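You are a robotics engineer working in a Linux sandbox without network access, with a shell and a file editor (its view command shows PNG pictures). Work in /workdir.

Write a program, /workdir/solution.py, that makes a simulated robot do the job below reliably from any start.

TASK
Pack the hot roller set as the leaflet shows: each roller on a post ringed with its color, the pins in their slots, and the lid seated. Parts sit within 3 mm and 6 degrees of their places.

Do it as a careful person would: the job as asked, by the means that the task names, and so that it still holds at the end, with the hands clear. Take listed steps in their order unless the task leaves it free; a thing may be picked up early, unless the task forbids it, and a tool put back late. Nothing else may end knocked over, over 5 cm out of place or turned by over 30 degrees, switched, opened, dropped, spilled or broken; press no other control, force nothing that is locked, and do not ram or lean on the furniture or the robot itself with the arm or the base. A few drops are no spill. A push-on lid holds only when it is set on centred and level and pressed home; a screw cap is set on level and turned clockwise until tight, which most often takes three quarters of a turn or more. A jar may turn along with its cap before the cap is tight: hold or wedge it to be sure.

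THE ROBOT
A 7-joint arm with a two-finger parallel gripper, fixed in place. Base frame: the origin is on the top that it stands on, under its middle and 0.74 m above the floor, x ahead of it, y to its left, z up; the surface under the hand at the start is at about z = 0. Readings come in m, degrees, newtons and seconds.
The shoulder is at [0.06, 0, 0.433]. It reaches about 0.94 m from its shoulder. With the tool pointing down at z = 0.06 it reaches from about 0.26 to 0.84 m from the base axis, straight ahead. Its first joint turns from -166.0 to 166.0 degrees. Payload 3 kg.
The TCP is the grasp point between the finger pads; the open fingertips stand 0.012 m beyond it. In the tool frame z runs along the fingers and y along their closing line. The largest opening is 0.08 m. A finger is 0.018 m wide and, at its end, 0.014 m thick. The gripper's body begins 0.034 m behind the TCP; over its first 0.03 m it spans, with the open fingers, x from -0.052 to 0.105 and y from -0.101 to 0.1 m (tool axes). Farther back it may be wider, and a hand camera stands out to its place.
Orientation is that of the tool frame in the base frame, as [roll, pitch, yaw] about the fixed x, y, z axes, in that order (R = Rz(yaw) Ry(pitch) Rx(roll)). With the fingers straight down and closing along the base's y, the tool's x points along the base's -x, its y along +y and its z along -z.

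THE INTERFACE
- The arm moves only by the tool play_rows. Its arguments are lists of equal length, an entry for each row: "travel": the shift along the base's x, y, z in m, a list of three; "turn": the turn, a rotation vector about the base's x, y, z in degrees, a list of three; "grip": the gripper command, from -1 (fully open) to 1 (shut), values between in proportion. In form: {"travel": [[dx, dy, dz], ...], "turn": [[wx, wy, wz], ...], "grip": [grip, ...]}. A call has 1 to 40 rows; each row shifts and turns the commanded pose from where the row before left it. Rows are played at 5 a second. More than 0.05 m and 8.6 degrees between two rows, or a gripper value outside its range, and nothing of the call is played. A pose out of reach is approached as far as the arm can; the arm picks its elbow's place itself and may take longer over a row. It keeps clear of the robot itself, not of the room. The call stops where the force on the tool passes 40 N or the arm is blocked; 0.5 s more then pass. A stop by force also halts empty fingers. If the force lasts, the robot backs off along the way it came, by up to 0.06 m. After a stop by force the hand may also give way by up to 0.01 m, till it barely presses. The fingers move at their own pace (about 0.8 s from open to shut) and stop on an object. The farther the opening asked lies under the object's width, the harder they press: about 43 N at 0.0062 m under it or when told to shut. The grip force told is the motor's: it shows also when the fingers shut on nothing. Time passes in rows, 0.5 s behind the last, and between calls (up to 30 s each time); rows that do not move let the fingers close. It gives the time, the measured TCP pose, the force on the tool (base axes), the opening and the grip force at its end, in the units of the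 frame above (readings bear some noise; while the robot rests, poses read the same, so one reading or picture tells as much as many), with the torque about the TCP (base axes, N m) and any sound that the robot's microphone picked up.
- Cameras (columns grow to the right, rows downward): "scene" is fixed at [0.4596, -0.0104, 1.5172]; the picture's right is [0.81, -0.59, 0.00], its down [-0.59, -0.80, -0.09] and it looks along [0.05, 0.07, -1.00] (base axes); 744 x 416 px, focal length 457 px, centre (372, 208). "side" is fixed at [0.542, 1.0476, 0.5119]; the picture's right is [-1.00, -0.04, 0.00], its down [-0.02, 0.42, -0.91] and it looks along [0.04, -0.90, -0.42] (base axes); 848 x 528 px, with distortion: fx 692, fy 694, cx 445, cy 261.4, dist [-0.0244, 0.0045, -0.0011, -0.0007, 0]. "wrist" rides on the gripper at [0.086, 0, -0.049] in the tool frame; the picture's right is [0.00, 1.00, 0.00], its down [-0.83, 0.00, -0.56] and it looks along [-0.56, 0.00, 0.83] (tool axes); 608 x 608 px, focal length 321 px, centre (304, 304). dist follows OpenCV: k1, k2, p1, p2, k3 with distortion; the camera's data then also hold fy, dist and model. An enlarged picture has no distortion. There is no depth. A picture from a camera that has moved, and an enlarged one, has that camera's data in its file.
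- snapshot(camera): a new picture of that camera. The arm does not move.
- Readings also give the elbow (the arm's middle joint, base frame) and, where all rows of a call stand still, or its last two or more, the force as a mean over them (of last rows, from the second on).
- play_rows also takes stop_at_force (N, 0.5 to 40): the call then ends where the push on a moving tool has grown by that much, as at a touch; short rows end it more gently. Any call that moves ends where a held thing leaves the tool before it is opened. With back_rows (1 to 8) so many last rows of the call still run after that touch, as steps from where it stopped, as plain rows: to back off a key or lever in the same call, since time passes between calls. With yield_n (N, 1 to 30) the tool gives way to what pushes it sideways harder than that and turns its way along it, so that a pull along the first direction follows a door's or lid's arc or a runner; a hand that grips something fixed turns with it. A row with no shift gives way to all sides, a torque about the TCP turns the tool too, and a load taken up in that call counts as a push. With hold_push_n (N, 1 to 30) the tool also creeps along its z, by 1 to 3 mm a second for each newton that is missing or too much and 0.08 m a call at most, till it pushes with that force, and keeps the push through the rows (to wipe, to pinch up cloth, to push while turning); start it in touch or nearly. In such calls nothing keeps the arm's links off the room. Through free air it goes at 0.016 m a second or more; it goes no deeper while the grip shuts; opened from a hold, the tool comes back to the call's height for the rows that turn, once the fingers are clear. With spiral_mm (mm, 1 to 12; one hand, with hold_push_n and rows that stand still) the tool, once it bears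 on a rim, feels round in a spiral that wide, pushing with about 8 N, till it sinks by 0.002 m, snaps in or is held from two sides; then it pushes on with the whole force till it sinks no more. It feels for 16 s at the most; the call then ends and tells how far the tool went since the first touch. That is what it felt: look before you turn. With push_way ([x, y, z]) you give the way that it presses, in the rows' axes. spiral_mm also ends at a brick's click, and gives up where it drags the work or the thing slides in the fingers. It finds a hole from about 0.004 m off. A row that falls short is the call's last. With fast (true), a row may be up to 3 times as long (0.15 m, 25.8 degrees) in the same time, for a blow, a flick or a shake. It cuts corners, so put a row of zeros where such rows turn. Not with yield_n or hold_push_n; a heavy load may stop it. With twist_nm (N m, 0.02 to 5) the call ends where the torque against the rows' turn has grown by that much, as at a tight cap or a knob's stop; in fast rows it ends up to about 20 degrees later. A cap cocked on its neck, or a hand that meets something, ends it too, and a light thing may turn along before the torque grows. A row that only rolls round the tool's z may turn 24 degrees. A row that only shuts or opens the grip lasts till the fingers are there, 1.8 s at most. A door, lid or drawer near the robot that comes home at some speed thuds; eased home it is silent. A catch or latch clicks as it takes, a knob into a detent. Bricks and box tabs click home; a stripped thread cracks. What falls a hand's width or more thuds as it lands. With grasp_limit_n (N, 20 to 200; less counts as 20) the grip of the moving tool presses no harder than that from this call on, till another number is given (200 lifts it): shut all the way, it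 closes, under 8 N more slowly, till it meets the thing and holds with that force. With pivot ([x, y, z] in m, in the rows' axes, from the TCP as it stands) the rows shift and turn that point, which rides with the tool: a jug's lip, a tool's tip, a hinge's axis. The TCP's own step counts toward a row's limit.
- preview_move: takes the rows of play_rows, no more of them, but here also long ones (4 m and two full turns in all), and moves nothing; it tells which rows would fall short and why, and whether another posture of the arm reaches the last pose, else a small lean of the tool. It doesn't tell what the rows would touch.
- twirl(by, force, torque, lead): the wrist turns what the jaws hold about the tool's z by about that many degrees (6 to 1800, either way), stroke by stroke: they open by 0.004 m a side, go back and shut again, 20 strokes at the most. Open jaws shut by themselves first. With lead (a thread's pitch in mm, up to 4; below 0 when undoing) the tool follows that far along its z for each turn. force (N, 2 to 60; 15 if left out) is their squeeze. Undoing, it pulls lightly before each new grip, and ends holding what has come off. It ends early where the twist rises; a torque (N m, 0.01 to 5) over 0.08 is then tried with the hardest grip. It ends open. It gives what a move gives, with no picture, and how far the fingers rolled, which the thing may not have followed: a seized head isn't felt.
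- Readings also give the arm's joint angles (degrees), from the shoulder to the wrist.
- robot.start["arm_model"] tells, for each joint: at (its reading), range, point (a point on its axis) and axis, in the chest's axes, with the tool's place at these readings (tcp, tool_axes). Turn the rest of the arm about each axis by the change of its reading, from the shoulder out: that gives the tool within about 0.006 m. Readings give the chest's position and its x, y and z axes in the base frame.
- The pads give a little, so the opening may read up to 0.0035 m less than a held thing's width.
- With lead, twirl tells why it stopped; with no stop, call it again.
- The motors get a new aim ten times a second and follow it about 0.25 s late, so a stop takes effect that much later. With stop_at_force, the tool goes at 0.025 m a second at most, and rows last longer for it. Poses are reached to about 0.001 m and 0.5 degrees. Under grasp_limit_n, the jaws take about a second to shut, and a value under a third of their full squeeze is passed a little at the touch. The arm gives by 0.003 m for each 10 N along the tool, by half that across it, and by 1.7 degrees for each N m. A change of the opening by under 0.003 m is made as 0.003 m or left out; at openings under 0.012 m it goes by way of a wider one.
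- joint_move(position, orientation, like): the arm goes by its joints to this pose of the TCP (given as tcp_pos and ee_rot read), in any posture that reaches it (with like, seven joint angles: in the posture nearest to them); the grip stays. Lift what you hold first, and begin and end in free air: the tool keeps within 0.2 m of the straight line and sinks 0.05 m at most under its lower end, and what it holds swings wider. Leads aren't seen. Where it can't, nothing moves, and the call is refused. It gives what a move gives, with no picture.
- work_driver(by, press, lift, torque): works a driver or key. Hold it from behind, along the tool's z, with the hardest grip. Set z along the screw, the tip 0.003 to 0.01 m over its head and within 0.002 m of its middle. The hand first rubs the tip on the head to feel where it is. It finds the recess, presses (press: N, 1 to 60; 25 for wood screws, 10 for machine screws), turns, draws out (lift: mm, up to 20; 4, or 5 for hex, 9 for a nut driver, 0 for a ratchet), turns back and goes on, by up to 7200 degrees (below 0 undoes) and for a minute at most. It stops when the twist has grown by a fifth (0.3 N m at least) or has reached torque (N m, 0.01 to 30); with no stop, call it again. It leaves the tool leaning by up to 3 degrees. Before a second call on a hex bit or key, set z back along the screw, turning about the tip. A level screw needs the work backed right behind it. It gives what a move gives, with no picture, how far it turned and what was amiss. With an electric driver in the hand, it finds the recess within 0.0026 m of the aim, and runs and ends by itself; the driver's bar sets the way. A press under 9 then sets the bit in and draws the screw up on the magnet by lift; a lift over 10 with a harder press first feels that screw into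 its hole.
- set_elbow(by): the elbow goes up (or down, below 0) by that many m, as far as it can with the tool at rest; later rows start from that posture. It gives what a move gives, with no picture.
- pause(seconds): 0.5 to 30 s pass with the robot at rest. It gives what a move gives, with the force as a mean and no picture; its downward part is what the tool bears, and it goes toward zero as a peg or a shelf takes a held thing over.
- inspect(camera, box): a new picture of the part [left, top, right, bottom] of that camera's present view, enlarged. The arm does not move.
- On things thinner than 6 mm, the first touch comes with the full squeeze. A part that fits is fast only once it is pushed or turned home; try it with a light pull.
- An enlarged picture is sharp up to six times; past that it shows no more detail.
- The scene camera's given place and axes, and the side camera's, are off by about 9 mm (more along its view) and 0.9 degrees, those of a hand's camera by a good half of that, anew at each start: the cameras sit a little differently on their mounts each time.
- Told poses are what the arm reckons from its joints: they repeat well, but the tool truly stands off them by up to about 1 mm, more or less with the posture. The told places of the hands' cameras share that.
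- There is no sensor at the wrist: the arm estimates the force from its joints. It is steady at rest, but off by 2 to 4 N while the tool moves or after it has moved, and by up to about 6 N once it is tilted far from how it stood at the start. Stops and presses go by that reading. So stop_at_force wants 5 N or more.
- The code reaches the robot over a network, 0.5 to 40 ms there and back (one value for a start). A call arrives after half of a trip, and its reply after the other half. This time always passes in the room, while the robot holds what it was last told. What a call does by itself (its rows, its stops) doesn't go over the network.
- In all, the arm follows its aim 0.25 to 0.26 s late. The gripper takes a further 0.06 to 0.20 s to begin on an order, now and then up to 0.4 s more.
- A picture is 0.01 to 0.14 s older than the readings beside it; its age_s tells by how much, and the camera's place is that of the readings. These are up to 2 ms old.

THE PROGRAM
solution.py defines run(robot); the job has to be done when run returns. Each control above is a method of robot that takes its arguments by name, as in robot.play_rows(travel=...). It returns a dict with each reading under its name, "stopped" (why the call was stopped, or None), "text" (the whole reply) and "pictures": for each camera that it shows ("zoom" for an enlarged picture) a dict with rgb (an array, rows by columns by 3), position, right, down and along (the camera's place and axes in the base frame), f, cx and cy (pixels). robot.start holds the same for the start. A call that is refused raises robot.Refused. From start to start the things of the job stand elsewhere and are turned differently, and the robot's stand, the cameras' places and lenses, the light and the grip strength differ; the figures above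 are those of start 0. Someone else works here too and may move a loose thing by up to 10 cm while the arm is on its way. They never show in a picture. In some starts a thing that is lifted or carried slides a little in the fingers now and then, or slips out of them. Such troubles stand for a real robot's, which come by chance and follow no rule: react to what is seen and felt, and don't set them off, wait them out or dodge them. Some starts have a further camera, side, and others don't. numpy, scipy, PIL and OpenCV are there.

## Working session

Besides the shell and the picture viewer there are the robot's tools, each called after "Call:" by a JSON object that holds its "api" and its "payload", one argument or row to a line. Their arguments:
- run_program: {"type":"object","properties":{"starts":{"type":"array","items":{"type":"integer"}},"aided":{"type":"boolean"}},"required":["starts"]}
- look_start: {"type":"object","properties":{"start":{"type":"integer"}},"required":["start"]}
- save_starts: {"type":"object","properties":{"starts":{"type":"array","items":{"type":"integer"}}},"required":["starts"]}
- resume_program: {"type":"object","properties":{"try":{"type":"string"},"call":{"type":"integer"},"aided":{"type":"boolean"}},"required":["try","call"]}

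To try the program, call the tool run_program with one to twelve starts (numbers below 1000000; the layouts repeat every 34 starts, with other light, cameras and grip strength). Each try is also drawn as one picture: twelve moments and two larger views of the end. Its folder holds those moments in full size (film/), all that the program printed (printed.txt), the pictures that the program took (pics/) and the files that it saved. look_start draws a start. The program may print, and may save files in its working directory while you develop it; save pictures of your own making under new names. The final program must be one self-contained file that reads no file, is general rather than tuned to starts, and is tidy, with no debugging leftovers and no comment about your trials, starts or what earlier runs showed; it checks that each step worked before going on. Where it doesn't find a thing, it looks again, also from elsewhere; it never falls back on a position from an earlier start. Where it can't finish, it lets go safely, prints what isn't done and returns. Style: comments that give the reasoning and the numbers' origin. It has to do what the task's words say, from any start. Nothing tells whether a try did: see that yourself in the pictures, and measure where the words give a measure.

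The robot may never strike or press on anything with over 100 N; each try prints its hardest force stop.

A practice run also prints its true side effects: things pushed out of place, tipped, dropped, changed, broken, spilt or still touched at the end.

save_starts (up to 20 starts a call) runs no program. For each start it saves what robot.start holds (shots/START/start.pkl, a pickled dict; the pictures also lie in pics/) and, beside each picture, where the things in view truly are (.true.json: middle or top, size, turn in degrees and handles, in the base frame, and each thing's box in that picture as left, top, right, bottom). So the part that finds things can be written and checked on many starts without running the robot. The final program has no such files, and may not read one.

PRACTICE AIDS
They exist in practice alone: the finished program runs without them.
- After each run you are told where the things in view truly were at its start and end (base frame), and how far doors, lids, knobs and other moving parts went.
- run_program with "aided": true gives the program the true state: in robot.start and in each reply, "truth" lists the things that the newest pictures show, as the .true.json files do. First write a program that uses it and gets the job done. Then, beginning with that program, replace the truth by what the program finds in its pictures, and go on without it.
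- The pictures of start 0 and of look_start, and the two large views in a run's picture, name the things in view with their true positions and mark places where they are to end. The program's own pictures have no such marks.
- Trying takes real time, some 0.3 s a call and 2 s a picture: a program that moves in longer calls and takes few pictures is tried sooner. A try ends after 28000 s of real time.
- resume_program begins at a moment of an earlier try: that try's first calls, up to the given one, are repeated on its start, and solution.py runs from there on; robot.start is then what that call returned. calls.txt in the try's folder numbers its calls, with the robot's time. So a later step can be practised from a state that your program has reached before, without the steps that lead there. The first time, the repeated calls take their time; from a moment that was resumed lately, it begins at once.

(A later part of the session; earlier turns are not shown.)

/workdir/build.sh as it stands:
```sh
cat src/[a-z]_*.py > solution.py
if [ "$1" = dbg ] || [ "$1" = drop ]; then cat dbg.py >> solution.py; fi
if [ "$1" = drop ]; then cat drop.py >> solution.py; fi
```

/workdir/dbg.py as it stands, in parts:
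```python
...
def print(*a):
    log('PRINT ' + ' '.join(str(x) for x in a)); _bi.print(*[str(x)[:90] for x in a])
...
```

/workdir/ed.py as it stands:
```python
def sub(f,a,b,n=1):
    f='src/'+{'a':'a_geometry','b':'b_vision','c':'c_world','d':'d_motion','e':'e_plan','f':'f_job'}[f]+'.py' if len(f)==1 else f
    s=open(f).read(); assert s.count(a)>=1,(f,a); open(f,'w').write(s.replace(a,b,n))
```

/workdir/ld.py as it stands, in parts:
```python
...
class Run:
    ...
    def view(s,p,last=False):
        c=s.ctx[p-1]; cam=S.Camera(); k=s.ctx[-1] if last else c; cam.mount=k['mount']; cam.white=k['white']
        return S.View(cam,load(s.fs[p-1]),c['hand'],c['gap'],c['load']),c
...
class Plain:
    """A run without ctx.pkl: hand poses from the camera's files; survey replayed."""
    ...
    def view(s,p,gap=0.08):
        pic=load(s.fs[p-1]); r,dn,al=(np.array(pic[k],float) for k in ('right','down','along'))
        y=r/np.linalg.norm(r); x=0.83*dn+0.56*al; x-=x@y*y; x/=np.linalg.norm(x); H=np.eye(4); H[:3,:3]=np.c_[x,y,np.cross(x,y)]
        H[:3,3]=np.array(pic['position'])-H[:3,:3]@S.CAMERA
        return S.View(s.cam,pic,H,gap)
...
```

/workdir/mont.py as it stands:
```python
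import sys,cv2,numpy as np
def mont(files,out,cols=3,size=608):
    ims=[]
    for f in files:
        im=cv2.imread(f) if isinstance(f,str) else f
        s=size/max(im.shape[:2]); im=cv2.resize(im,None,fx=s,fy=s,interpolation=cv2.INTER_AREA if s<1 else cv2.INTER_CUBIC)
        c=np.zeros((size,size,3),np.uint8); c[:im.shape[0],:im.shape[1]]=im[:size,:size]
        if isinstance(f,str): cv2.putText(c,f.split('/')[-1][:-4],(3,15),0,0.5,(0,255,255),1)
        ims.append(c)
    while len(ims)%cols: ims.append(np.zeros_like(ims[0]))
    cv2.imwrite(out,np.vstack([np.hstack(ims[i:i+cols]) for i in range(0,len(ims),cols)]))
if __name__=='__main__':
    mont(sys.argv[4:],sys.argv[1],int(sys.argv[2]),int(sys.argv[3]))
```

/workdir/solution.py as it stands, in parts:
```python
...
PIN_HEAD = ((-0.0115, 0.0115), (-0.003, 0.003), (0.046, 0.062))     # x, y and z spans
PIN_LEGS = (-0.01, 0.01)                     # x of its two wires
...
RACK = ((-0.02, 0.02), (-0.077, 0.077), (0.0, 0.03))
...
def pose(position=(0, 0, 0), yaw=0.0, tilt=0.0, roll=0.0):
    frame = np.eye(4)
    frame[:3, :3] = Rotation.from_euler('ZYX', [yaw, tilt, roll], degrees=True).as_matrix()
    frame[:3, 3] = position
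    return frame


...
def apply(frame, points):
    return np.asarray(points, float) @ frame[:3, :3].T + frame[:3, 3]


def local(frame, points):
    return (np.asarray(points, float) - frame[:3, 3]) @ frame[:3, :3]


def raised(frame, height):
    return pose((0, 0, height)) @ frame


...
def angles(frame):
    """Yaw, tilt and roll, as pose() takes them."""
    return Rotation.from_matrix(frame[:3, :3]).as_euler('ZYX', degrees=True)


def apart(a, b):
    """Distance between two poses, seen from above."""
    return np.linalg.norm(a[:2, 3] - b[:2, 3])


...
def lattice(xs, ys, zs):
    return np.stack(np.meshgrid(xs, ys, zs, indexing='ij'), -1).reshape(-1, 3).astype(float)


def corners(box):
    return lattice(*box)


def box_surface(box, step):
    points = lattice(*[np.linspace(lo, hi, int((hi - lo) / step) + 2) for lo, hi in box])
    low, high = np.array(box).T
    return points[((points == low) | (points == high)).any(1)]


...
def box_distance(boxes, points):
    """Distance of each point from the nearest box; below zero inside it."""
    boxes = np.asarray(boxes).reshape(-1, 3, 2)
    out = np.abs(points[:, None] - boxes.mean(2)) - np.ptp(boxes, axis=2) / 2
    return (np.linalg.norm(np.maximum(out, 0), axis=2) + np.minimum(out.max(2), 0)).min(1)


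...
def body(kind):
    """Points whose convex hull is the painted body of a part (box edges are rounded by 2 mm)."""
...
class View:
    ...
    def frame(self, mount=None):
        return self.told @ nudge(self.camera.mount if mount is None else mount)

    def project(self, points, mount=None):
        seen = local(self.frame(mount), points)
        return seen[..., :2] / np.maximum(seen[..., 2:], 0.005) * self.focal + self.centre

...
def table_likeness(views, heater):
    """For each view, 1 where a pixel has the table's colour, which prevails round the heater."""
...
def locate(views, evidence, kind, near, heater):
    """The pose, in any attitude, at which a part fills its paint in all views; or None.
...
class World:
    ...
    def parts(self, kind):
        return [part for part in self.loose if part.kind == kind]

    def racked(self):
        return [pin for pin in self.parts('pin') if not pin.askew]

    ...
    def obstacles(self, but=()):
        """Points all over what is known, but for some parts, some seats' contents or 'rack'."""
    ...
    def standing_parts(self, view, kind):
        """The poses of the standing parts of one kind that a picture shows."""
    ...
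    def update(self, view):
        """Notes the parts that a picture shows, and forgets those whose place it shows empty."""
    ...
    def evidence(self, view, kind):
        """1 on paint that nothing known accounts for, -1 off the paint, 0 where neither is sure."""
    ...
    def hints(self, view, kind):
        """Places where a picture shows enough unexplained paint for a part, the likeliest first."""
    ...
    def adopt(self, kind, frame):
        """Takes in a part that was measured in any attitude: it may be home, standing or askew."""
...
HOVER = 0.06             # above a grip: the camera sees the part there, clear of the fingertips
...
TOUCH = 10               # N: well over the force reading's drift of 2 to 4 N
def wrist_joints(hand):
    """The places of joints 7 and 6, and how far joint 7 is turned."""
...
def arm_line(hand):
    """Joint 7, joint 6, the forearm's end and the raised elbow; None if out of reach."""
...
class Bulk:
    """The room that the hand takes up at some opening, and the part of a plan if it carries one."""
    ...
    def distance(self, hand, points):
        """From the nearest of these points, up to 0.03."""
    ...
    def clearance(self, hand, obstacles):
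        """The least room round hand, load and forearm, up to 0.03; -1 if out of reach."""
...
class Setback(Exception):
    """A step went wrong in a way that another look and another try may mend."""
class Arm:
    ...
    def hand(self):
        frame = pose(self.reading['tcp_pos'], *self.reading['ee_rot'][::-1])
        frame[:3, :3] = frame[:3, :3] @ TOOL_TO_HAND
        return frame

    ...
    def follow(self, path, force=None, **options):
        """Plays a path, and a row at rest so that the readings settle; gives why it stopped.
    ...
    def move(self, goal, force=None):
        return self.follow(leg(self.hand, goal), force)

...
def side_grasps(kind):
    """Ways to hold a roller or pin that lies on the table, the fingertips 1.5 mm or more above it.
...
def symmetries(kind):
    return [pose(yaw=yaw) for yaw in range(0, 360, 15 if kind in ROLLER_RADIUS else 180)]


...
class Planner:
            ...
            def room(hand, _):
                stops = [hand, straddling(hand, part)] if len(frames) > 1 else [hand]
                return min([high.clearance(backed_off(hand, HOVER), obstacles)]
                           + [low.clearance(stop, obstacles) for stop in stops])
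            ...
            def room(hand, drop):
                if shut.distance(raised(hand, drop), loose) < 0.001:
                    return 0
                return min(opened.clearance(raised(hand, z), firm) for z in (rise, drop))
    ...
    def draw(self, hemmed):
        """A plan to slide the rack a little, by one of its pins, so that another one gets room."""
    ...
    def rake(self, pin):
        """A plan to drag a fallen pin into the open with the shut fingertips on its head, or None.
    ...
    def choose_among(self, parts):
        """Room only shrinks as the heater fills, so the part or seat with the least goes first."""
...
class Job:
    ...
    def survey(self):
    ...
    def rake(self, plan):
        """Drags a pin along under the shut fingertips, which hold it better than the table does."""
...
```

View /workdir/pics/p060.png

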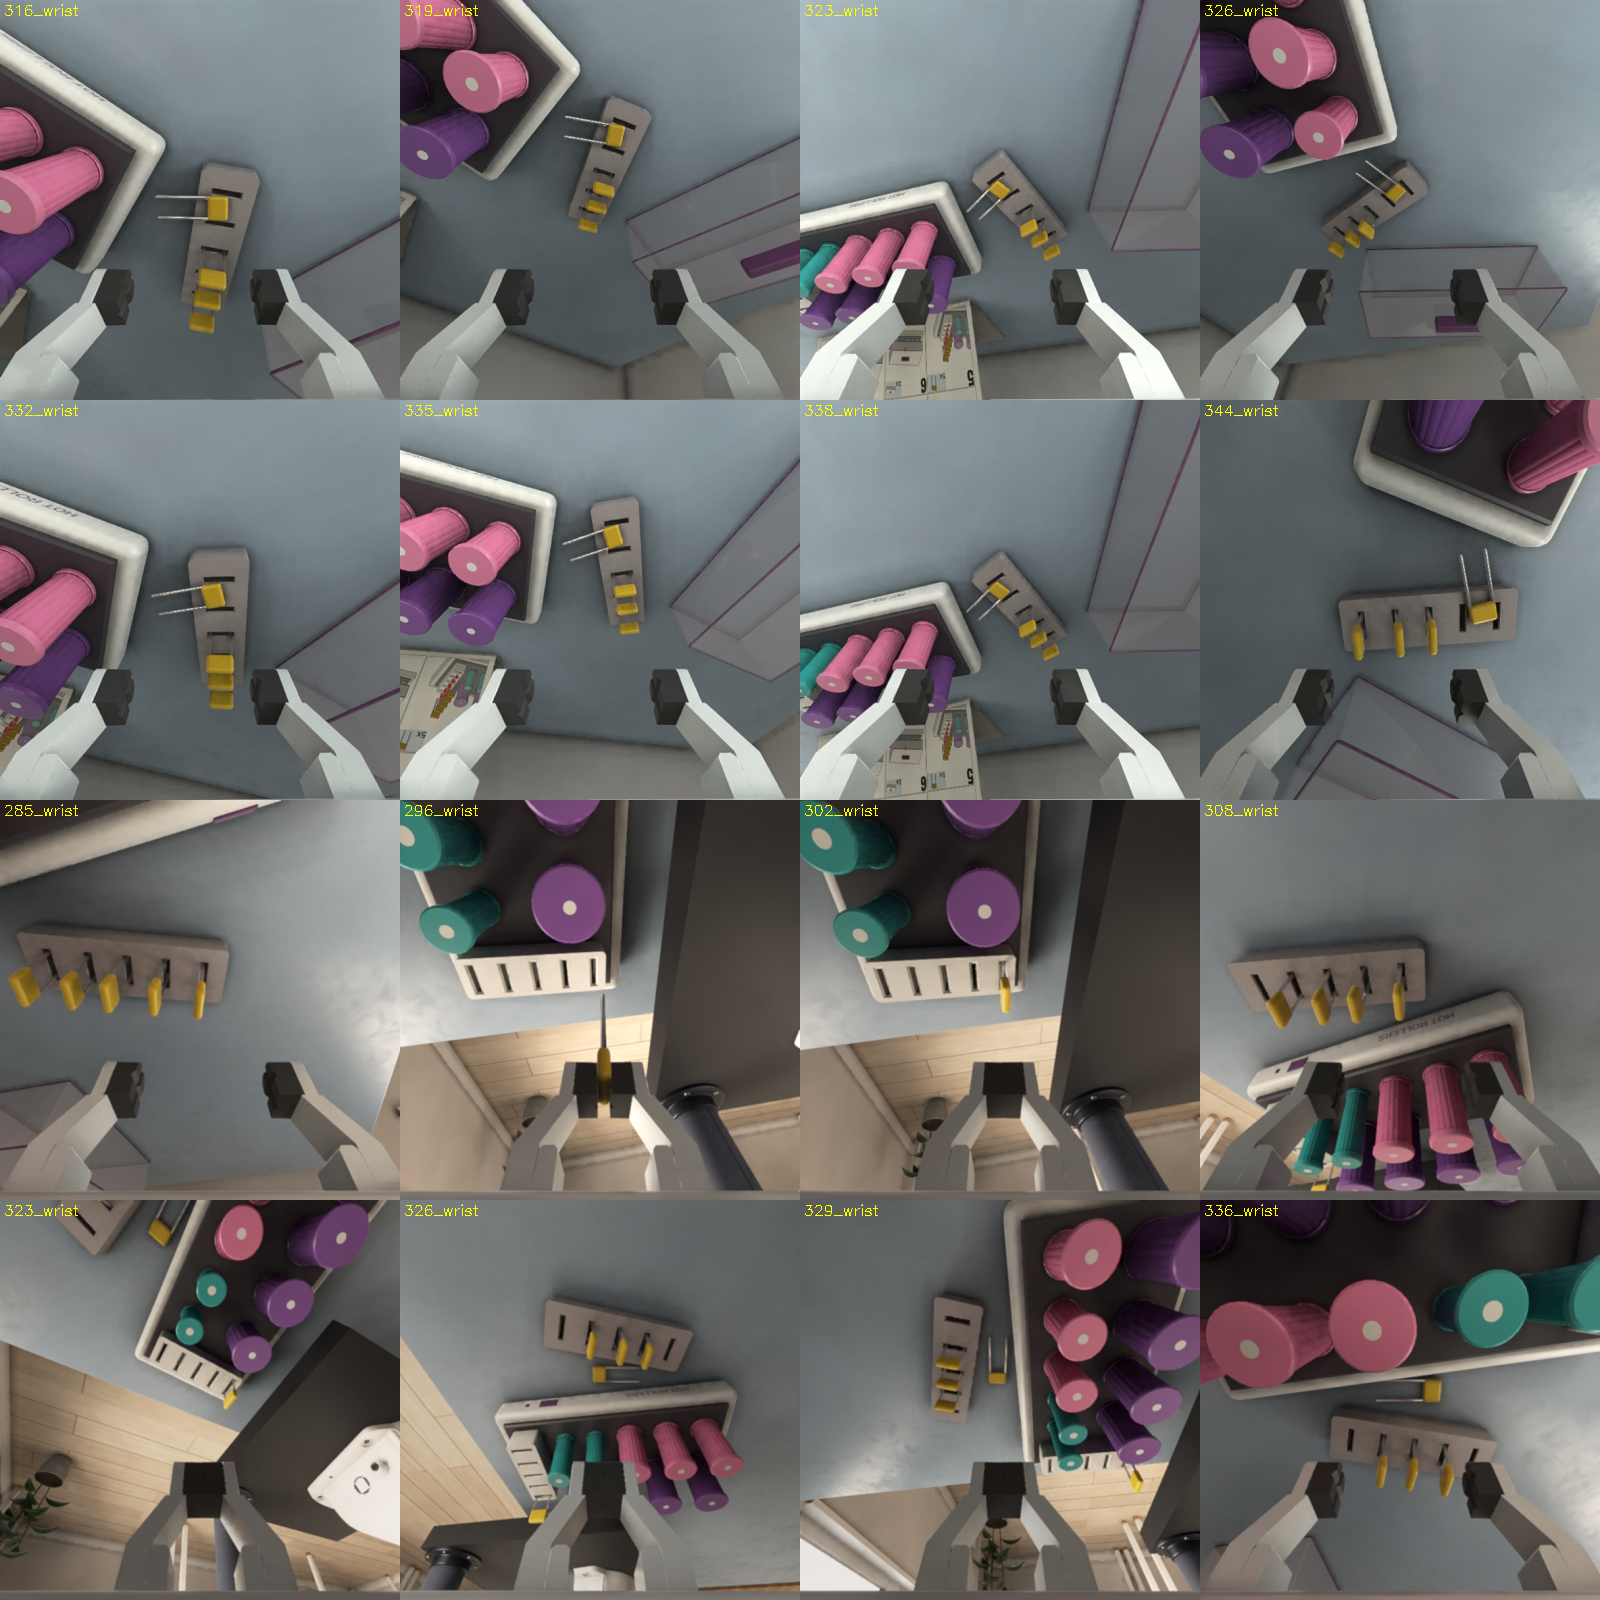

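```bash
cd /workdir; cat > t54.py <<'EOF'
import numpy as np, ld, sys
from solution import *
for run, first, rng in (('060_start209', 40, range(44, 54)), ('060_start210', 42, range(45, 56))):
    p = ld.Plain(run); w = p.survey(); w.filled = set(range(9)); w.update(p.view(first, 0.056)); print(run, w.rack[:2, 3].round(3), angles(w.rack)[0].round())
    for k in rng:
        v = p.view(k, 0.0 if k in (46, 47, 48) and '210' in run else 0.056)
        print(k, [(*(local(w.rack, f[:3, 3])[:2] * 1000).round().astype(int).tolist(), round((angles(f)[0] - angles(w.rack)[0] + 90) % 180 - 90)) for f in w.standing_parts(v, 'pin')])
EOF
python3 t54.py; L() { ls runs/060_start$1/pics/*wrist.png | sort -t/ -k4 -n | sed -n "$2p"; }; python3 mont.py pics/p060b.png 4 400 $(L 217 52,59) $(L 217 98,105)
```

```text
060_start209 [ 0.694 -0.231] -158.0
44 [(1, 56, -4), (0, 27, -3), (1, 2, -2), (25, -48, -82)]
45 [(0, 57, -4), (0, 27, 4), (0, 2, 0)]
46 [(0, 56, -6), (0, 26, -4), (0, 2, 0)]
47 [(0, 56, 7), (0, 26, 5), (0, 2, 1)]
48 [(0, 56, -7), (0, 26, -6), (1, 2, -1), (20, -60, 85)]
49 []
50 [(0, 57, -6), (0, 27, -4), (0, 2, 0)]
51 [(0, 57, 6), (0, 26, 5), (0, 2, 1), (-7, -62, -68)]
52 [(0, 56, -3), (1, 26, 0), (1, 3, 2), (16, -38, -72)]
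53 []
060_start210 [0.161 0.472] -112.0
45 [(-1, -27, -5), (-1, 3, -3), (0, 27, -1), (0, 57, -2)]
46 []
47 [(0, 26, 5), (1, 2, -1), (0, -28, 1)]
48 [(0, -27, 6), (1, 2, -2), (53, 20, 10), (0, 27, 0)]
49 [(1, -27, 3), (1, 2, 1), (1, 27, 1)]
50 [(1, -27, 3), (1, 2, 0), (0, 27, 1)]
51 [(0, 27, -6), (1, 2, -3), (1, -27, -1), (61, -37, 11)]
52 [(0, 26, 4), (1, 2, -1), (0, -28, 1)]
53 [(0, 27, -3), (1, 2, -2), (0, -27, 0)]
54 [(0, 27, 5), (1, 2, 0), (0, -27, 0)]
55 [(1, -27, 1), (1, 2, 1), (50, 18, 12), (0, 27, 0)]
```

View /workdir/pics/p060b.png

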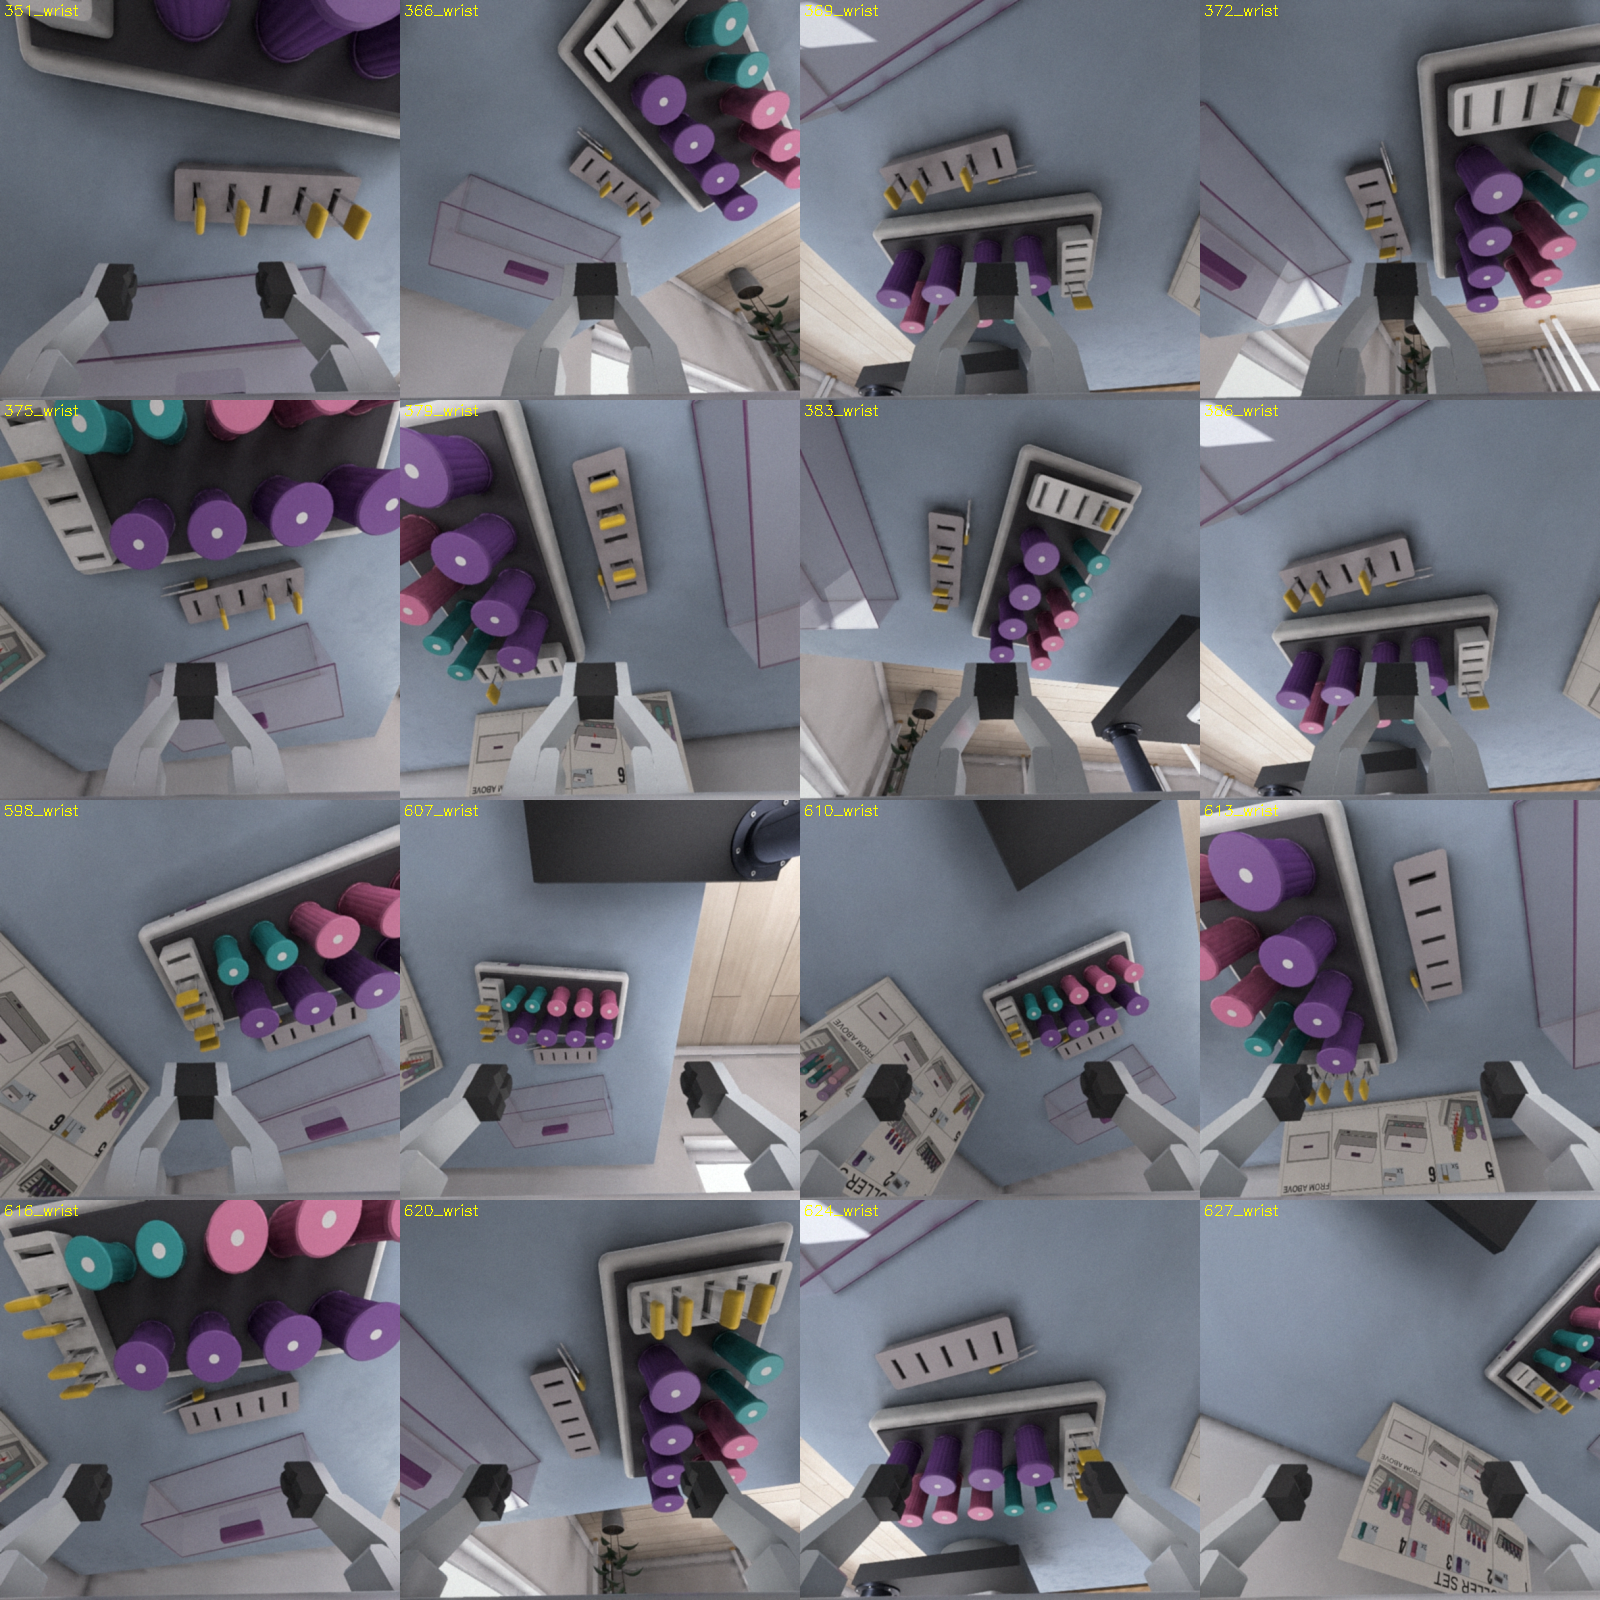

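```bash
cd /workdir; cp solution.py old_sol.py; cat > e4.py <<'EOF'
from ed import sub
sub('c', '''                or sum(apart(frame, other) < 0.07 for other in frames) > 1]
''', '''                or sum(lined_up(frame, other) for other in frames) > 1]
''')
sub('c', '''        return any(apart(frame, pin.frame) < 0.015 for pin in self.racked()) or (
            self.rack is not None and box_distance(RACK, local(self.rack, frame[None, :3, 3])) < 0)
''', '''        return (any(apart(frame, pin.frame) < 0.015 for pin in self.racked())
                or (self.rack is not None and lined_up(self.rack, frame)))
''')
sub('c', '''class World:
''', '''def lined_up(a, b):
    """Whether two poses fit one rack: up to two slots apart, with the 25 degrees of a far view."""
    across, along, _ = np.abs(local(a, b[:3, 3]))
    return along < 0.07 and across < 0.005 + 0.15 * along and abs(a[:3, 0] @ b[:3, 0]) > 0.9


class World:
''')
sub('d', '''    def drag(self, way):
        """Slides the hand along while it bears down with 5 N, a little over the reading's drift.

        A hard thing that is rubbed over the table can catch with a jolt, so a row is only 1 mm.
        """
        shares = np.linspace(0, 1, int(np.linalg.norm(way) / 0.001) + 2)
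        self.follow([pose(way * share) @ self.hand for share in shares], 1.5 * TOUCH,
                    hold_push_n=5, push_way=[0, 0, -1])
''', '''    def creep(self, goal, force=TOUCH, row=0.002, **options):
        """Goes straight toward what may be hard: a stop takes over a row, at 3 to 7 N a mm."""
        back = (self.hand - goal)[:3, 3]
        shares = np.linspace(1, 0, int(np.linalg.norm(back) / row) + 2)[1:]
        return self.follow([pose(back * share) @ goal for share in shares], force, **options)

    def drag(self, way):
        """Slides the hand along while it bears down with 5 N, a little over the reading's drift.

        A hard thing that is rubbed over the table can catch with a jolt, so a row is only 1 mm.
        """
        self.creep(pose(way) @ self.hand, 1.5 * TOUCH, 0.001, hold_push_n=5, push_way=[0, 0, -1])
''')
sub('e', '''        def room(hand, _):
            return min(shut.clearance(raised(hand, z), obstacles) for z in (0, HOVER))
''', '''        def room(hand, _):                   # a leaning fingertip may catch an edge on the way down
            return min(shut.clearance(raised(hand, z), obstacles) for z in np.linspace(0, HOVER, 13))
''')
sub('f', '''        arm.move(raised(plan.pick, 0.01), TOUCH)
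        arm.follow([raised(plan.pick, z) for z in np.linspace(0.01, -0.008, 13)], TOUCH)
''', '''        if arm.twisted:
            raise Setback('the wrist is too twisted to press with')
        arm.creep(raised(plan.pick, -0.008), row=0.0015)
''')
sub('f', '''            arm.move(goal, TOUCH)
            height = arm.hand''', '''            arm.creep(goal)
            height = arm.hand''')
sub('f', '''                    arm.move(plan.pick, TOUCH)
''', '''                    arm.creep(plan.pick)
''')
sub('f', '''                arm.move(over, TOUCH)
''', '''                arm.creep(over)
''')
sub('f', '''                arm.move(raised(arm.hand, -0.0015) @ pose((0, 0.01 * side, 0)), 2 * TOUCH)
''', '''                arm.creep(raised(arm.hand, -0.0015) @ pose((0, 0.01 * side, 0)), 2 * TOUCH)
''')
sub('f', '''            arm.move(raised(arm.hand, pick[2, 3] - arm.hand[2, 3]), TOUCH)
''', '''            arm.creep(raised(arm.hand, pick[2, 3] - arm.hand[2, 3]))
''')
EOF
PYTHONPATH=/workdir python3 e4.py; sh build.sh; awk 'length>100' solution.py; python3 t54.py | head -30
cat > t55.py <<'EOF'
# pins that the lined-up test turns away in ordinary runs
import numpy as np, ld, sys, glob
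import solution as S
from solution import *
new = S.lined_up
for s in map(int, sys.argv[1:]):
    d = [x for x in sorted(glob.glob('runs/0*_start%d' % s)) if x[5:8] in ('029', '037', '038', '039', '049')][-1]
    p = ld.Plain(d); w = p.survey(); out = []
    for name, test in (('old', lambda a, b: apart(a, b) < 0.07), ('new', new)):
        S.lined_up = test; w.loose = []; w.rack = None
        for v in p.vs: w.update(v)
        out.append('%s survey %d' % (name, len(w.parts('pin'))))
    w.loose = []; w.rack = None; lost = []
    for k in list(range(1, 8)) + list(range(38, min(len(p.fs), 50))):
        v = p.view(k, 0.056 if k > 8 else 0.08); S.lined_up = lambda a, b: apart(a, b) < 0.07; a = w.standing_parts(v, 'pin'); S.lined_up = new; b = w.standing_parts(v, 'pin')
        if len(a) != len(b): lost.append((k, len(a), len(b), round(float(np.linalg.norm(a[0][:3, 3] - v.frame()[:3, 3])), 2)))
    print(s, out, lost, flush=True)
EOF
export OMP_NUM_THREADS=1; time (seq 170 217 | timeout 500 xargs -P2 -n4 python3 t55.py 2>&1 | sort -n)
```

```text
            return min(shut.clearance(raised(hand, z), obstacles) for z in np.linspace(0, HOVER, 13))
060_start209 [ 0.694 -0.231] -158.0
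44 [(1, 56, -4), (0, 27, -3), (1, 2, -2)]
45 [(0, 57, -4), (0, 27, 4), (0, 2, 0)]
46 [(0, 56, -6), (0, 26, -4), (0, 2, 0)]
47 [(0, 56, 7), (0, 26, 5), (0, 2, 1)]
48 [(0, 56, -7), (0, 26, -6), (1, 2, -1)]
49 []
50 [(0, 57, -6), (0, 27, -4), (0, 2, 0)]
51 [(0, 57, 6), (0, 26, 5), (0, 2, 1), (-7, -62, -68)]
52 [(0, 56, -3), (1, 26, 0), (1, 3, 2)]
53 []
060_start210 [0.161 0.472] -112.0
45 [(-1, -27, -5), (-1, 3, -3), (0, 27, -1), (0, 57, -2)]
46 []
47 [(0, 26, 5), (1, 2, -1), (0, -28, 1)]
48 [(0, -27, 6), (1, 2, -2), (0, 27, 0)]
49 [(1, -27, 3), (1, 2, 1), (1, 27, 1)]
50 [(1, -27, 3), (1, 2, 0), (0, 27, 1)]
51 [(0, 27, -6), (1, 2, -3), (1, -27, -1)]
52 [(0, 26, 4), (1, 2, -1), (0, -28, 1)]
53 [(0, 27, -3), (1, 2, -2), (0, -27, 0)]
54 [(0, 27, 5), (1, 2, 0), (0, -27, 0)]
55 [(1, -27, 1), (1, 2, 1), (0, 27, 0)]
170 ['old survey 0', 'new survey 0'] []
171 ['old survey 4', 'new survey 4'] []
172 ['old survey 5', 'new survey 5'] []
173 ['old survey 5', 'new survey 5'] []
174 ['old survey 4', 'new survey 4'] []
175 ['old survey 5', 'new survey 5'] []
176 ['old survey 2', 'new survey 2'] []
177 ['old survey 5', 'new survey 5'] []
178 ['old survey 5', 'new survey 5'] []
179 ['old survey 5', 'new survey 5'] []
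180 ['old survey 2', 'new survey 2'] []
181 ['old survey 5', 'new survey 5'] []
182 ['old survey 5', 'new survey 5'] []
183 ['old survey 0', 'new survey 0'] []
184 ['old survey 5', 'new survey 5'] []
185 ['old survey 3', 'new survey 3'] []
186 ['old survey 5', 'new survey 5'] []
187 ['old survey 5', 'new survey 5'] []
188 ['old survey 5', 'new survey 5'] []
189 ['old survey 5', 'new survey 5'] []
190 ['old survey 5', 'new survey 5'] []
191 ['old survey 0', 'new survey 0'] []
192 ['old survey 2', 'new survey 2'] []
193 ['old survey 5', 'new survey 5'] []
194 ['old survey 5', 'new survey 5'] []
195 ['old survey 2', 'new survey 2'] []
196 ['old survey 5', 'new survey 5'] []
197 ['old survey 0', 'new survey 0'] [(41, 2, 1, 0.35)]
198 ['old survey 5', 'new survey 5'] []
199 ['old survey 2', 'new survey 2'] []
200 ['old survey 5', 'new survey 5'] []
201 ['old survey 5', 'new survey 5'] []
202 ['old survey 5', 'new survey 5'] []
203 ['old survey 4', 'new survey 4'] []
204 ['old survey 0', 'new survey 0'] []
205 ['old survey 5', 'new survey 5'] []
206 ['old survey 5', 'new survey 5'] []
207 ['old survey 5', 'new survey 5'] []
208 ['old survey 5', 'new survey 5'] []
209 ['old survey 5', 'new survey 5'] []
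210 ['old survey 3', 'new survey 3'] []
211 ['old survey 5', 'new survey 5'] []
212 ['old survey 5', 'new survey 5'] []
213 ['old survey 5', 'new survey 5'] []
214 ['old survey 0', 'new survey 0'] []
215 ['old survey 5', 'new survey 5'] []
216 ['old survey 5', 'new survey 5'] []
217 ['old survey 0', 'new survey 0'] []
real	2m46.220s
user	5m21.700s
sys	0m4.441s
```

```bash
cd /workdir; cat > e5.py <<'EOF'
from ed import sub
sub('e', '''            return min(shut.clearance(raised(hand, z), obstacles) for z in np.linspace(0, HOVER, 13))
''', '''            heights = np.linspace(0, HOVER, 13)
            return min(shut.clearance(raised(hand, z), obstacles) for z in heights)
''')
sub('c', '''        things = [(part.kind, apply(part.frame, body(part.kind))) for part in self.loose]
        for index''', '''        things = [(part.kind, apply(part.frame, body(part.kind))) for part in self.loose]
        things += [] if self.rack is None else [('rack', apply(self.rack, corners(RACK)))]
        for index''')
EOF
PYTHONPATH=/workdir python3 e5.py; sh build.sh
cat > t56.py <<'EOF'
import numpy as np, ld, sys
from solution import *
class A:
    hand = pose((0.45, 0, 0.3))
    def can_follow(self, path): return True
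for run, first, ks, gap, true in (('060_start209', 40, range(45, 49), 0.056, (0.653, -0.201, 0.027)), ('060_start210', 42, range(47, 51), 0.0, (0.155, 0.419, 0.003)), ('060_start217', 47, range(53, 57), 0, (0.213, 0.569, 0.012)), ('060_start217', 47, range(100, 104), 0.08, (0.213, 0.569, 0.012))):
    p = ld.Plain(run); w = p.survey()
    for v in p.vs: w.update(v)
    w.filled = set(range(9)); w.loose = w.parts('lid')
    for k in range(first - 3, first + 1): w.update(p.view(k, 0.056))
    rack = w.rack; w.loose = w.parts('lid')
    vs = [p.view(k, gap) for k in ks]
    for v in vs: w.update(v)
    for use in (None, rack):
        w.rack = use; hints = [h for v in vs for h in w.hints(v, 'pin') if np.linalg.norm(h[:2] - true[:2]) < 0.07]
        fr = locate(vs, [w.evidence(v, 'pin') for v in vs], 'pin', hints[0], w.heater)
        print(run, use is not None, len(w.racked()), len(hints), None if fr is None else (apply(fr, (0, 0, 0.031)).round(3), fr[2, :3].round(2)), true)
    if fr is not None:
        w.adopt('pin', fr); pl = Planner(w, A()); pl.table = list(zip(p.vs, table_likeness(p.vs, w.heater))); pin = w.loose[-1]
        plan = pl.choose_among([pin]) or pl.rake(pin); w.loose = w.parts('lid') + [pin]; plan2 = pl.choose_among([pin]) or pl.rake(pin)
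        for q in (plan, plan2): print('   ', None if q is None else ('rake' if q.rakes else q.seat, angles(q.pick).round(), (q.place - q.pick)[:3, 3].round(3)))
EOF
python3 -W ignore t56.py
```

```text
060_start209 False 3 4 (array([ 0.651, -0.201,  0.029]), array([ 0.12,  0.99, -0.09])) (0.653, -0.201, 0.027)
060_start209 True 3 4 (array([ 0.651, -0.201,  0.029]), array([-0.07, -1.  , -0.06])) (0.653, -0.201, 0.027)
    None
    None
060_start210 False 3 4 (array([0.155, 0.419, 0.003]), array([-0.,  1.,  0.])) (0.155, 0.419, 0.003)
060_start210 True 3 4 (array([0.155, 0.419, 0.003]), array([-0.,  1.,  0.])) (0.155, 0.419, 0.003)
    ('rake', array([-105.,    0.,    0.]), array([-0.203,  0.084,  0.   ]))
    ('rake', array([-90.,   0.,   0.]), array([-0.173,  0.1  ,  0.   ]))
060_start217 False 3 3 None (0.213, 0.569, 0.012)
060_start217 True 3 3 (array([0.19 , 0.589, 0.003]), array([-0.,  1.,  0.])) (0.213, 0.569, 0.012)
    None
    None
060_start217 False 2 4 None (0.213, 0.569, 0.012)
060_start217 True 2 4 (array([0.19 , 0.586, 0.003]), array([-0.,  1.,  0.])) (0.213, 0.569, 0.012)
    None
    None
```

```bash
cd /workdir; cat > e6.py <<'EOF'
from ed import sub
sub('c', '''        things += [] if self.rack is None else [('rack', apply(self.rack, corners(RACK)))]
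''', '')
sub('e', '''            holds = [(0.054 - side * corner, low, 90 - 90 * side, 0.023) for side in (-1, 1)]
''', '''            # On top of something, its lean is unsure: 2 mm higher up, they still get half of it.
            holds = [(0.054 - side * corner, z, 90 - 90 * side, 0.023)
                     for side in (-1, 1) for z in (low, low + 0.002)]
''')
EOF
PYTHONPATH=/workdir python3 e6.py; sh build.sh; python3 -W ignore t56.py
```

```text
060_start209 False 3 4 (array([ 0.651, -0.201,  0.029]), array([ 0.12,  0.99, -0.09])) (0.653, -0.201, 0.027)
060_start209 True 3 4 (array([ 0.651, -0.201,  0.029]), array([ 0.12,  0.99, -0.09])) (0.653, -0.201, 0.027)
    None
    None
060_start210 False 3 4 (array([0.155, 0.419, 0.003]), array([-0.,  1.,  0.])) (0.155, 0.419, 0.003)
060_start210 True 3 4 (array([0.155, 0.419, 0.003]), array([-0.,  1.,  0.])) (0.155, 0.419, 0.003)
    ('rake', array([-105.,    0.,    0.]), array([-0.203,  0.084,  0.   ]))
    ('rake', array([-90.,   0.,   0.]), array([-0.173,  0.1  ,  0.   ]))
060_start217 False 3 3 None (0.213, 0.569, 0.012)
060_start217 True 3 3 None (0.213, 0.569, 0.012)
060_start217 False 2 4 None (0.213, 0.569, 0.012)
060_start217 True 2 4 None (0.213, 0.569, 0.012)
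```

```bash
cd /workdir; cat > t57.py <<'EOF'
import numpy as np, ld, sys, cv2
from solution import *
class A:
    hand = pose((0.45, 0, 0.3))
    def can_follow(self, path): return True
p = ld.Plain('060_start209'); w = p.survey()
for v in p.vs: w.update(v)
w.filled = set(range(9)); w.loose = w.parts('lid')
for k in range(37, 41): w.update(p.view(k, 0.056))
w.loose = w.parts('lid'); vs = [p.view(k, 0.056) for k in range(45, 49)]
for v in vs: w.update(v)
fr = locate(vs, [w.evidence(v, 'pin') for v in vs], 'pin', np.array([0.67, -0.2, 0.04]), w.heater); w.adopt('pin', fr); pin = w.loose[-1]
print(apply(fr, corners(PIN_HEAD)).round(4), apply(fr, lattice(PIN_LEGS, [0], [0])).round(4))
w.loose = w.parts('lid') + [pin]; pl = Planner(w, A())
rack = apply(w.rack, box_surface(RACK, 0.01)); rest = w.obstacles(but=['rack', pin])
for g in side_grasps('pin'):
    for t in symmetries('pin'):
        h = fr @ t @ g.grip
        if h[2, 2] > 0.34: print(angles(h).round(), h[:3, 3].round(4), arm_line(h) is not None, round(wrist_joints(h)[2]), round(Bulk(g.approach_gap).distance(h, rack), 4), round(Bulk(g.approach_gap).clearance(h, rest), 4))
from mont import mont
ims = []
for v in vs:
    c = v.project(apply(fr, [(0, 0, 0.031)]))[0].astype(int); box = (c[0] - 60, c[1] - 60, c[0] + 60, c[1] + 60)
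    ims.append(ld.draw(v, apply(fr, np.vstack([corners(PIN_HEAD), lattice(PIN_LEGS, [0], [0, .02, .04])])), box, 3))
cv2.imwrite('pics/p209.png', np.hstack(ims))
EOF
python3 -W ignore t57.py
```

```text
[[ 0.6696 -0.2028  0.0238]
 [ 0.6834 -0.1948  0.0223]
 [ 0.6704 -0.2031  0.0297]
 [ 0.6842 -0.1951  0.0283]
 [ 0.6583 -0.1829  0.0266]
 [ 0.6721 -0.1749  0.0251]
 [ 0.6592 -0.1833  0.0325]
 [ 0.6729 -0.1753  0.031 ]] [[ 0.6297 -0.2247  0.0311]
 [ 0.6199 -0.2074  0.0335]]
[-150.   -5.   -7.] [ 0.6727 -0.1896  0.0378] False -133 -0.0041 -1.0
[-150.   -5.   -7.] [ 0.673  -0.1898  0.0398] False -133 -0.0041 -1.0
[30.  5.  7.] [ 0.6727 -0.1896  0.0378] True 47 -0.0041 0.0114
[30.  5.  7.] [ 0.673  -0.1898  0.0398] True 47 -0.0041 0.0122
[-152.   10.   -7.] [ 0.6778 -0.187   0.0392] False -127 -0.0031 -1.0
[-152.   10.   -7.] [ 0.6781 -0.1871  0.0411] False -127 -0.0031 -1.0
[32. 20.  7.] [ 0.6682 -0.1925  0.0402] True 44 -0.0041 0.0145
[32. 20.  7.] [ 0.6685 -0.1927  0.0422] True 44 -0.0041 0.0148
[-146.  -30.   -8.] [ 0.6704 -0.1913  0.0407] False 223 -0.0041 -1.0
[-146.  -30.   -8.] [ 0.6707 -0.1915  0.0427] False 223 -0.0034 -1.0
[ 27. -20.   7.] [ 0.6758 -0.1883  0.0401] True 59 -0.0031 -0.0064
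[ 27. -20.   7.] [ 0.676  -0.1884  0.0421] True 59 -0.0031 -0.0059
[-154.   25.   -8.] [ 0.6747 -0.1889  0.0405] False -117 -0.0031 -1.0
[-154.   25.   -8.] [ 0.675  -0.189   0.0425] False -117 -0.0028 -1.0
[34. 35.  8.] [ 0.6716 -0.1907  0.0408] True 43 -0.0041 -0.0002
[34. 35.  8.] [ 0.6719 -0.1908  0.0428] True 43 -0.0029 0.0008
[-156.   39.   -9.] [ 0.6713 -0.1909  0.0408] True -104 -0.0029 -0.0095
[-156.   39.   -9.] [ 0.6716 -0.191   0.0428] True -104 -0.0014 -0.0081
[38. 50. 11.] [ 0.6749 -0.1887  0.0404] False 43 -0.0029 -1.0
[38. 50. 11.] [ 0.6752 -0.1889  0.0424] False 44 -0.0014 -1.0
```

View /workdir/pics/p209.png

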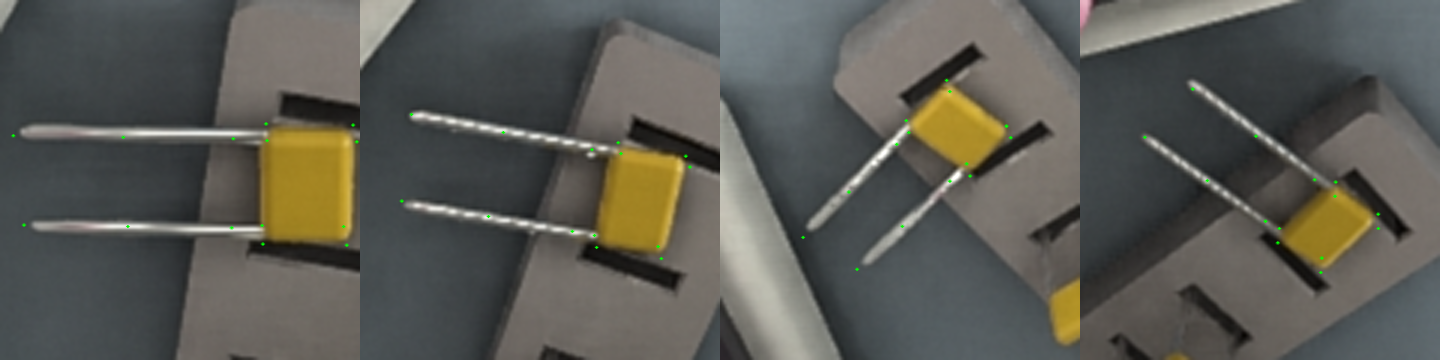

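```bash
cd /workdir && grep -n "RACK" src/*.py | head -40 && wc -l src/*.py && cat t56.py && cat drop3.py && cat build.sh
```

```text
src/a_geometry.py:34:PIN_IN_RACK = 0.004                          # height of a pin's tips while it stands in the rack
src/a_geometry.py:35:RACK = ((-0.02, 0.02), (-0.077, 0.077), (0.0, 0.03))
src/a_geometry.py:36:RACK_SLOTS = 0.03 * np.arange(-2, 3)         # along its y
src/a_geometry.py:202:    return pose((0, 0, PIN_IN_RACK if kind == 'pin' else 0))
src/c_world.py:84:                  (None if 'rack' in but else self.rack, box_surface(RACK, 0.01))]
src/c_world.py:150:            slots = local(pin.frame, apply(self.rack, lattice([0], RACK_SLOTS, [PIN_IN_RACK])))
src/e_plan.py:120:RACK_PLAY, SEAT_PLAY = 6, 8
src/e_plan.py:190:            frames, company = leanings(world.slot(part), RACK_PLAY), world.racked()
src/e_plan.py:344:                  and box_distance(RACK, local(pose(shift) @ world.rack, others)).min() > 0.008]
   214 src/a_geometry.py
   494 src/b_vision.py
   239 src/c_world.py
   253 src/d_motion.py
   446 src/e_plan.py
   534 src/f_job.py
  2180 total
import numpy as np, ld, sys
from solution import *
class A:
    hand = pose((0.45, 0, 0.3))
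    def can_follow(self, path): return True
for run, first, ks, gap, true in (('060_start209', 40, range(45, 49), 0.056, (0.653, -0.201, 0.027)), ('060_start210', 42, range(47, 51), 0.0, (0.155, 0.419, 0.003)), ('060_start217', 47, range(53, 57), 0, (0.213, 0.569, 0.012)), ('060_start217', 47, range(100, 104), 0.08, (0.213, 0.569, 0.012))):
    p = ld.Plain(run); w = p.survey()
    for v in p.vs: w.update(v)
    w.filled = set(range(9)); w.loose = w.parts('lid')
    for k in range(first - 3, first + 1): w.update(p.view(k, 0.056))
    rack = w.rack; w.loose = w.parts('lid')
    vs = [p.view(k, gap) for k in ks]
    for v in vs: w.update(v)
    for use in (None, rack):
        w.rack = use; hints = [h for v in vs for h in w.hints(v, 'pin') if np.linalg.norm(h[:2] - true[:2]) < 0.07]
        fr = locate(vs, [w.evidence(v, 'pin') for v in vs], 'pin', hints[0], w.heater)
        print(run, use is not None, len(w.racked()), len(hints), None if fr is None else (apply(fr, (0, 0, 0.031)).round(3), fr[2, :3].round(2)), true)
    if fr is not None:
        w.adopt('pin', fr); pl = Planner(w, A()); pl.table = list(zip(p.vs, table_likeness(p.vs, w.heater))); pin = w.loose[-1]
        plan = pl.choose_among([pin]) or pl.rake(pin); w.loose = w.parts('lid') + [pin]; plan2 = pl.choose_among([pin]) or pl.rake(pin)
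        for q in (plan, plan2): print('   ', None if q is None else ('rake' if q.rakes else q.seat, angles(q.pick).round(), (q.place - q.pick)[:3, 3].round(3)))

# ---- dev only: lets the second and the last pin fall on purpose
def _dropper():
    st = {'count': 0, 'armed': False}
    follow, lift, handle = Arm.follow, Job.lift, Job.handle
    def _lift(self, plan):
        st.setdefault('rng', np.random.default_rng(int(abs(self.world.heater[0, 3]) * 1e7)))
        lift(self, plan)
        if plan.kind == 'pin' and not plan.part.askew:
            st['armed'] = st['count'] in (1, 4); st['count'] += 1
    def _follow(arm, path, force=None, **options):
        if st['armed']:
            st['armed'] = False
            k = int(st['rng'].integers(2, max(3, min(len(path), 9))))
            rows = arm.rows((path + path[-1:] * 5)[:k + 3])
            rows['grip'][k:] = [max(-1., 1 - 2 * (arm.gap + .02) / MAX_GAP)] * 3
            arm.reading = arm.robot.play_rows(**rows)
            return 'dropped'
        return follow(arm, path, force, **options)
    def _handle(self, plan):
        if plan.part.askew or plan.seat is None:
            print(round(self.arm.reading['time_s']), plan.kind, 'rake' if plan.rakes else plan.seat, plan.part.frame[:3, 3].round(3), plan.part.frame[2, :3].round(2), angles(plan.pick).round(), plan.place[:3, 3].round(3), angles(plan.place).round(), round(plan.merit))
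        handle(self, plan)
    Arm.follow, Job.lift, Job.handle = _follow, _lift, _handle
_dropper()
cat src/[a-z]_*.py > solution.py
if [ "$1" = dbg ] || [ "$1" = drop ]; then cat dbg.py >> solution.py; fi
if [ "$1" = drop ]; then cat drop.py >> solution.py; fi
```

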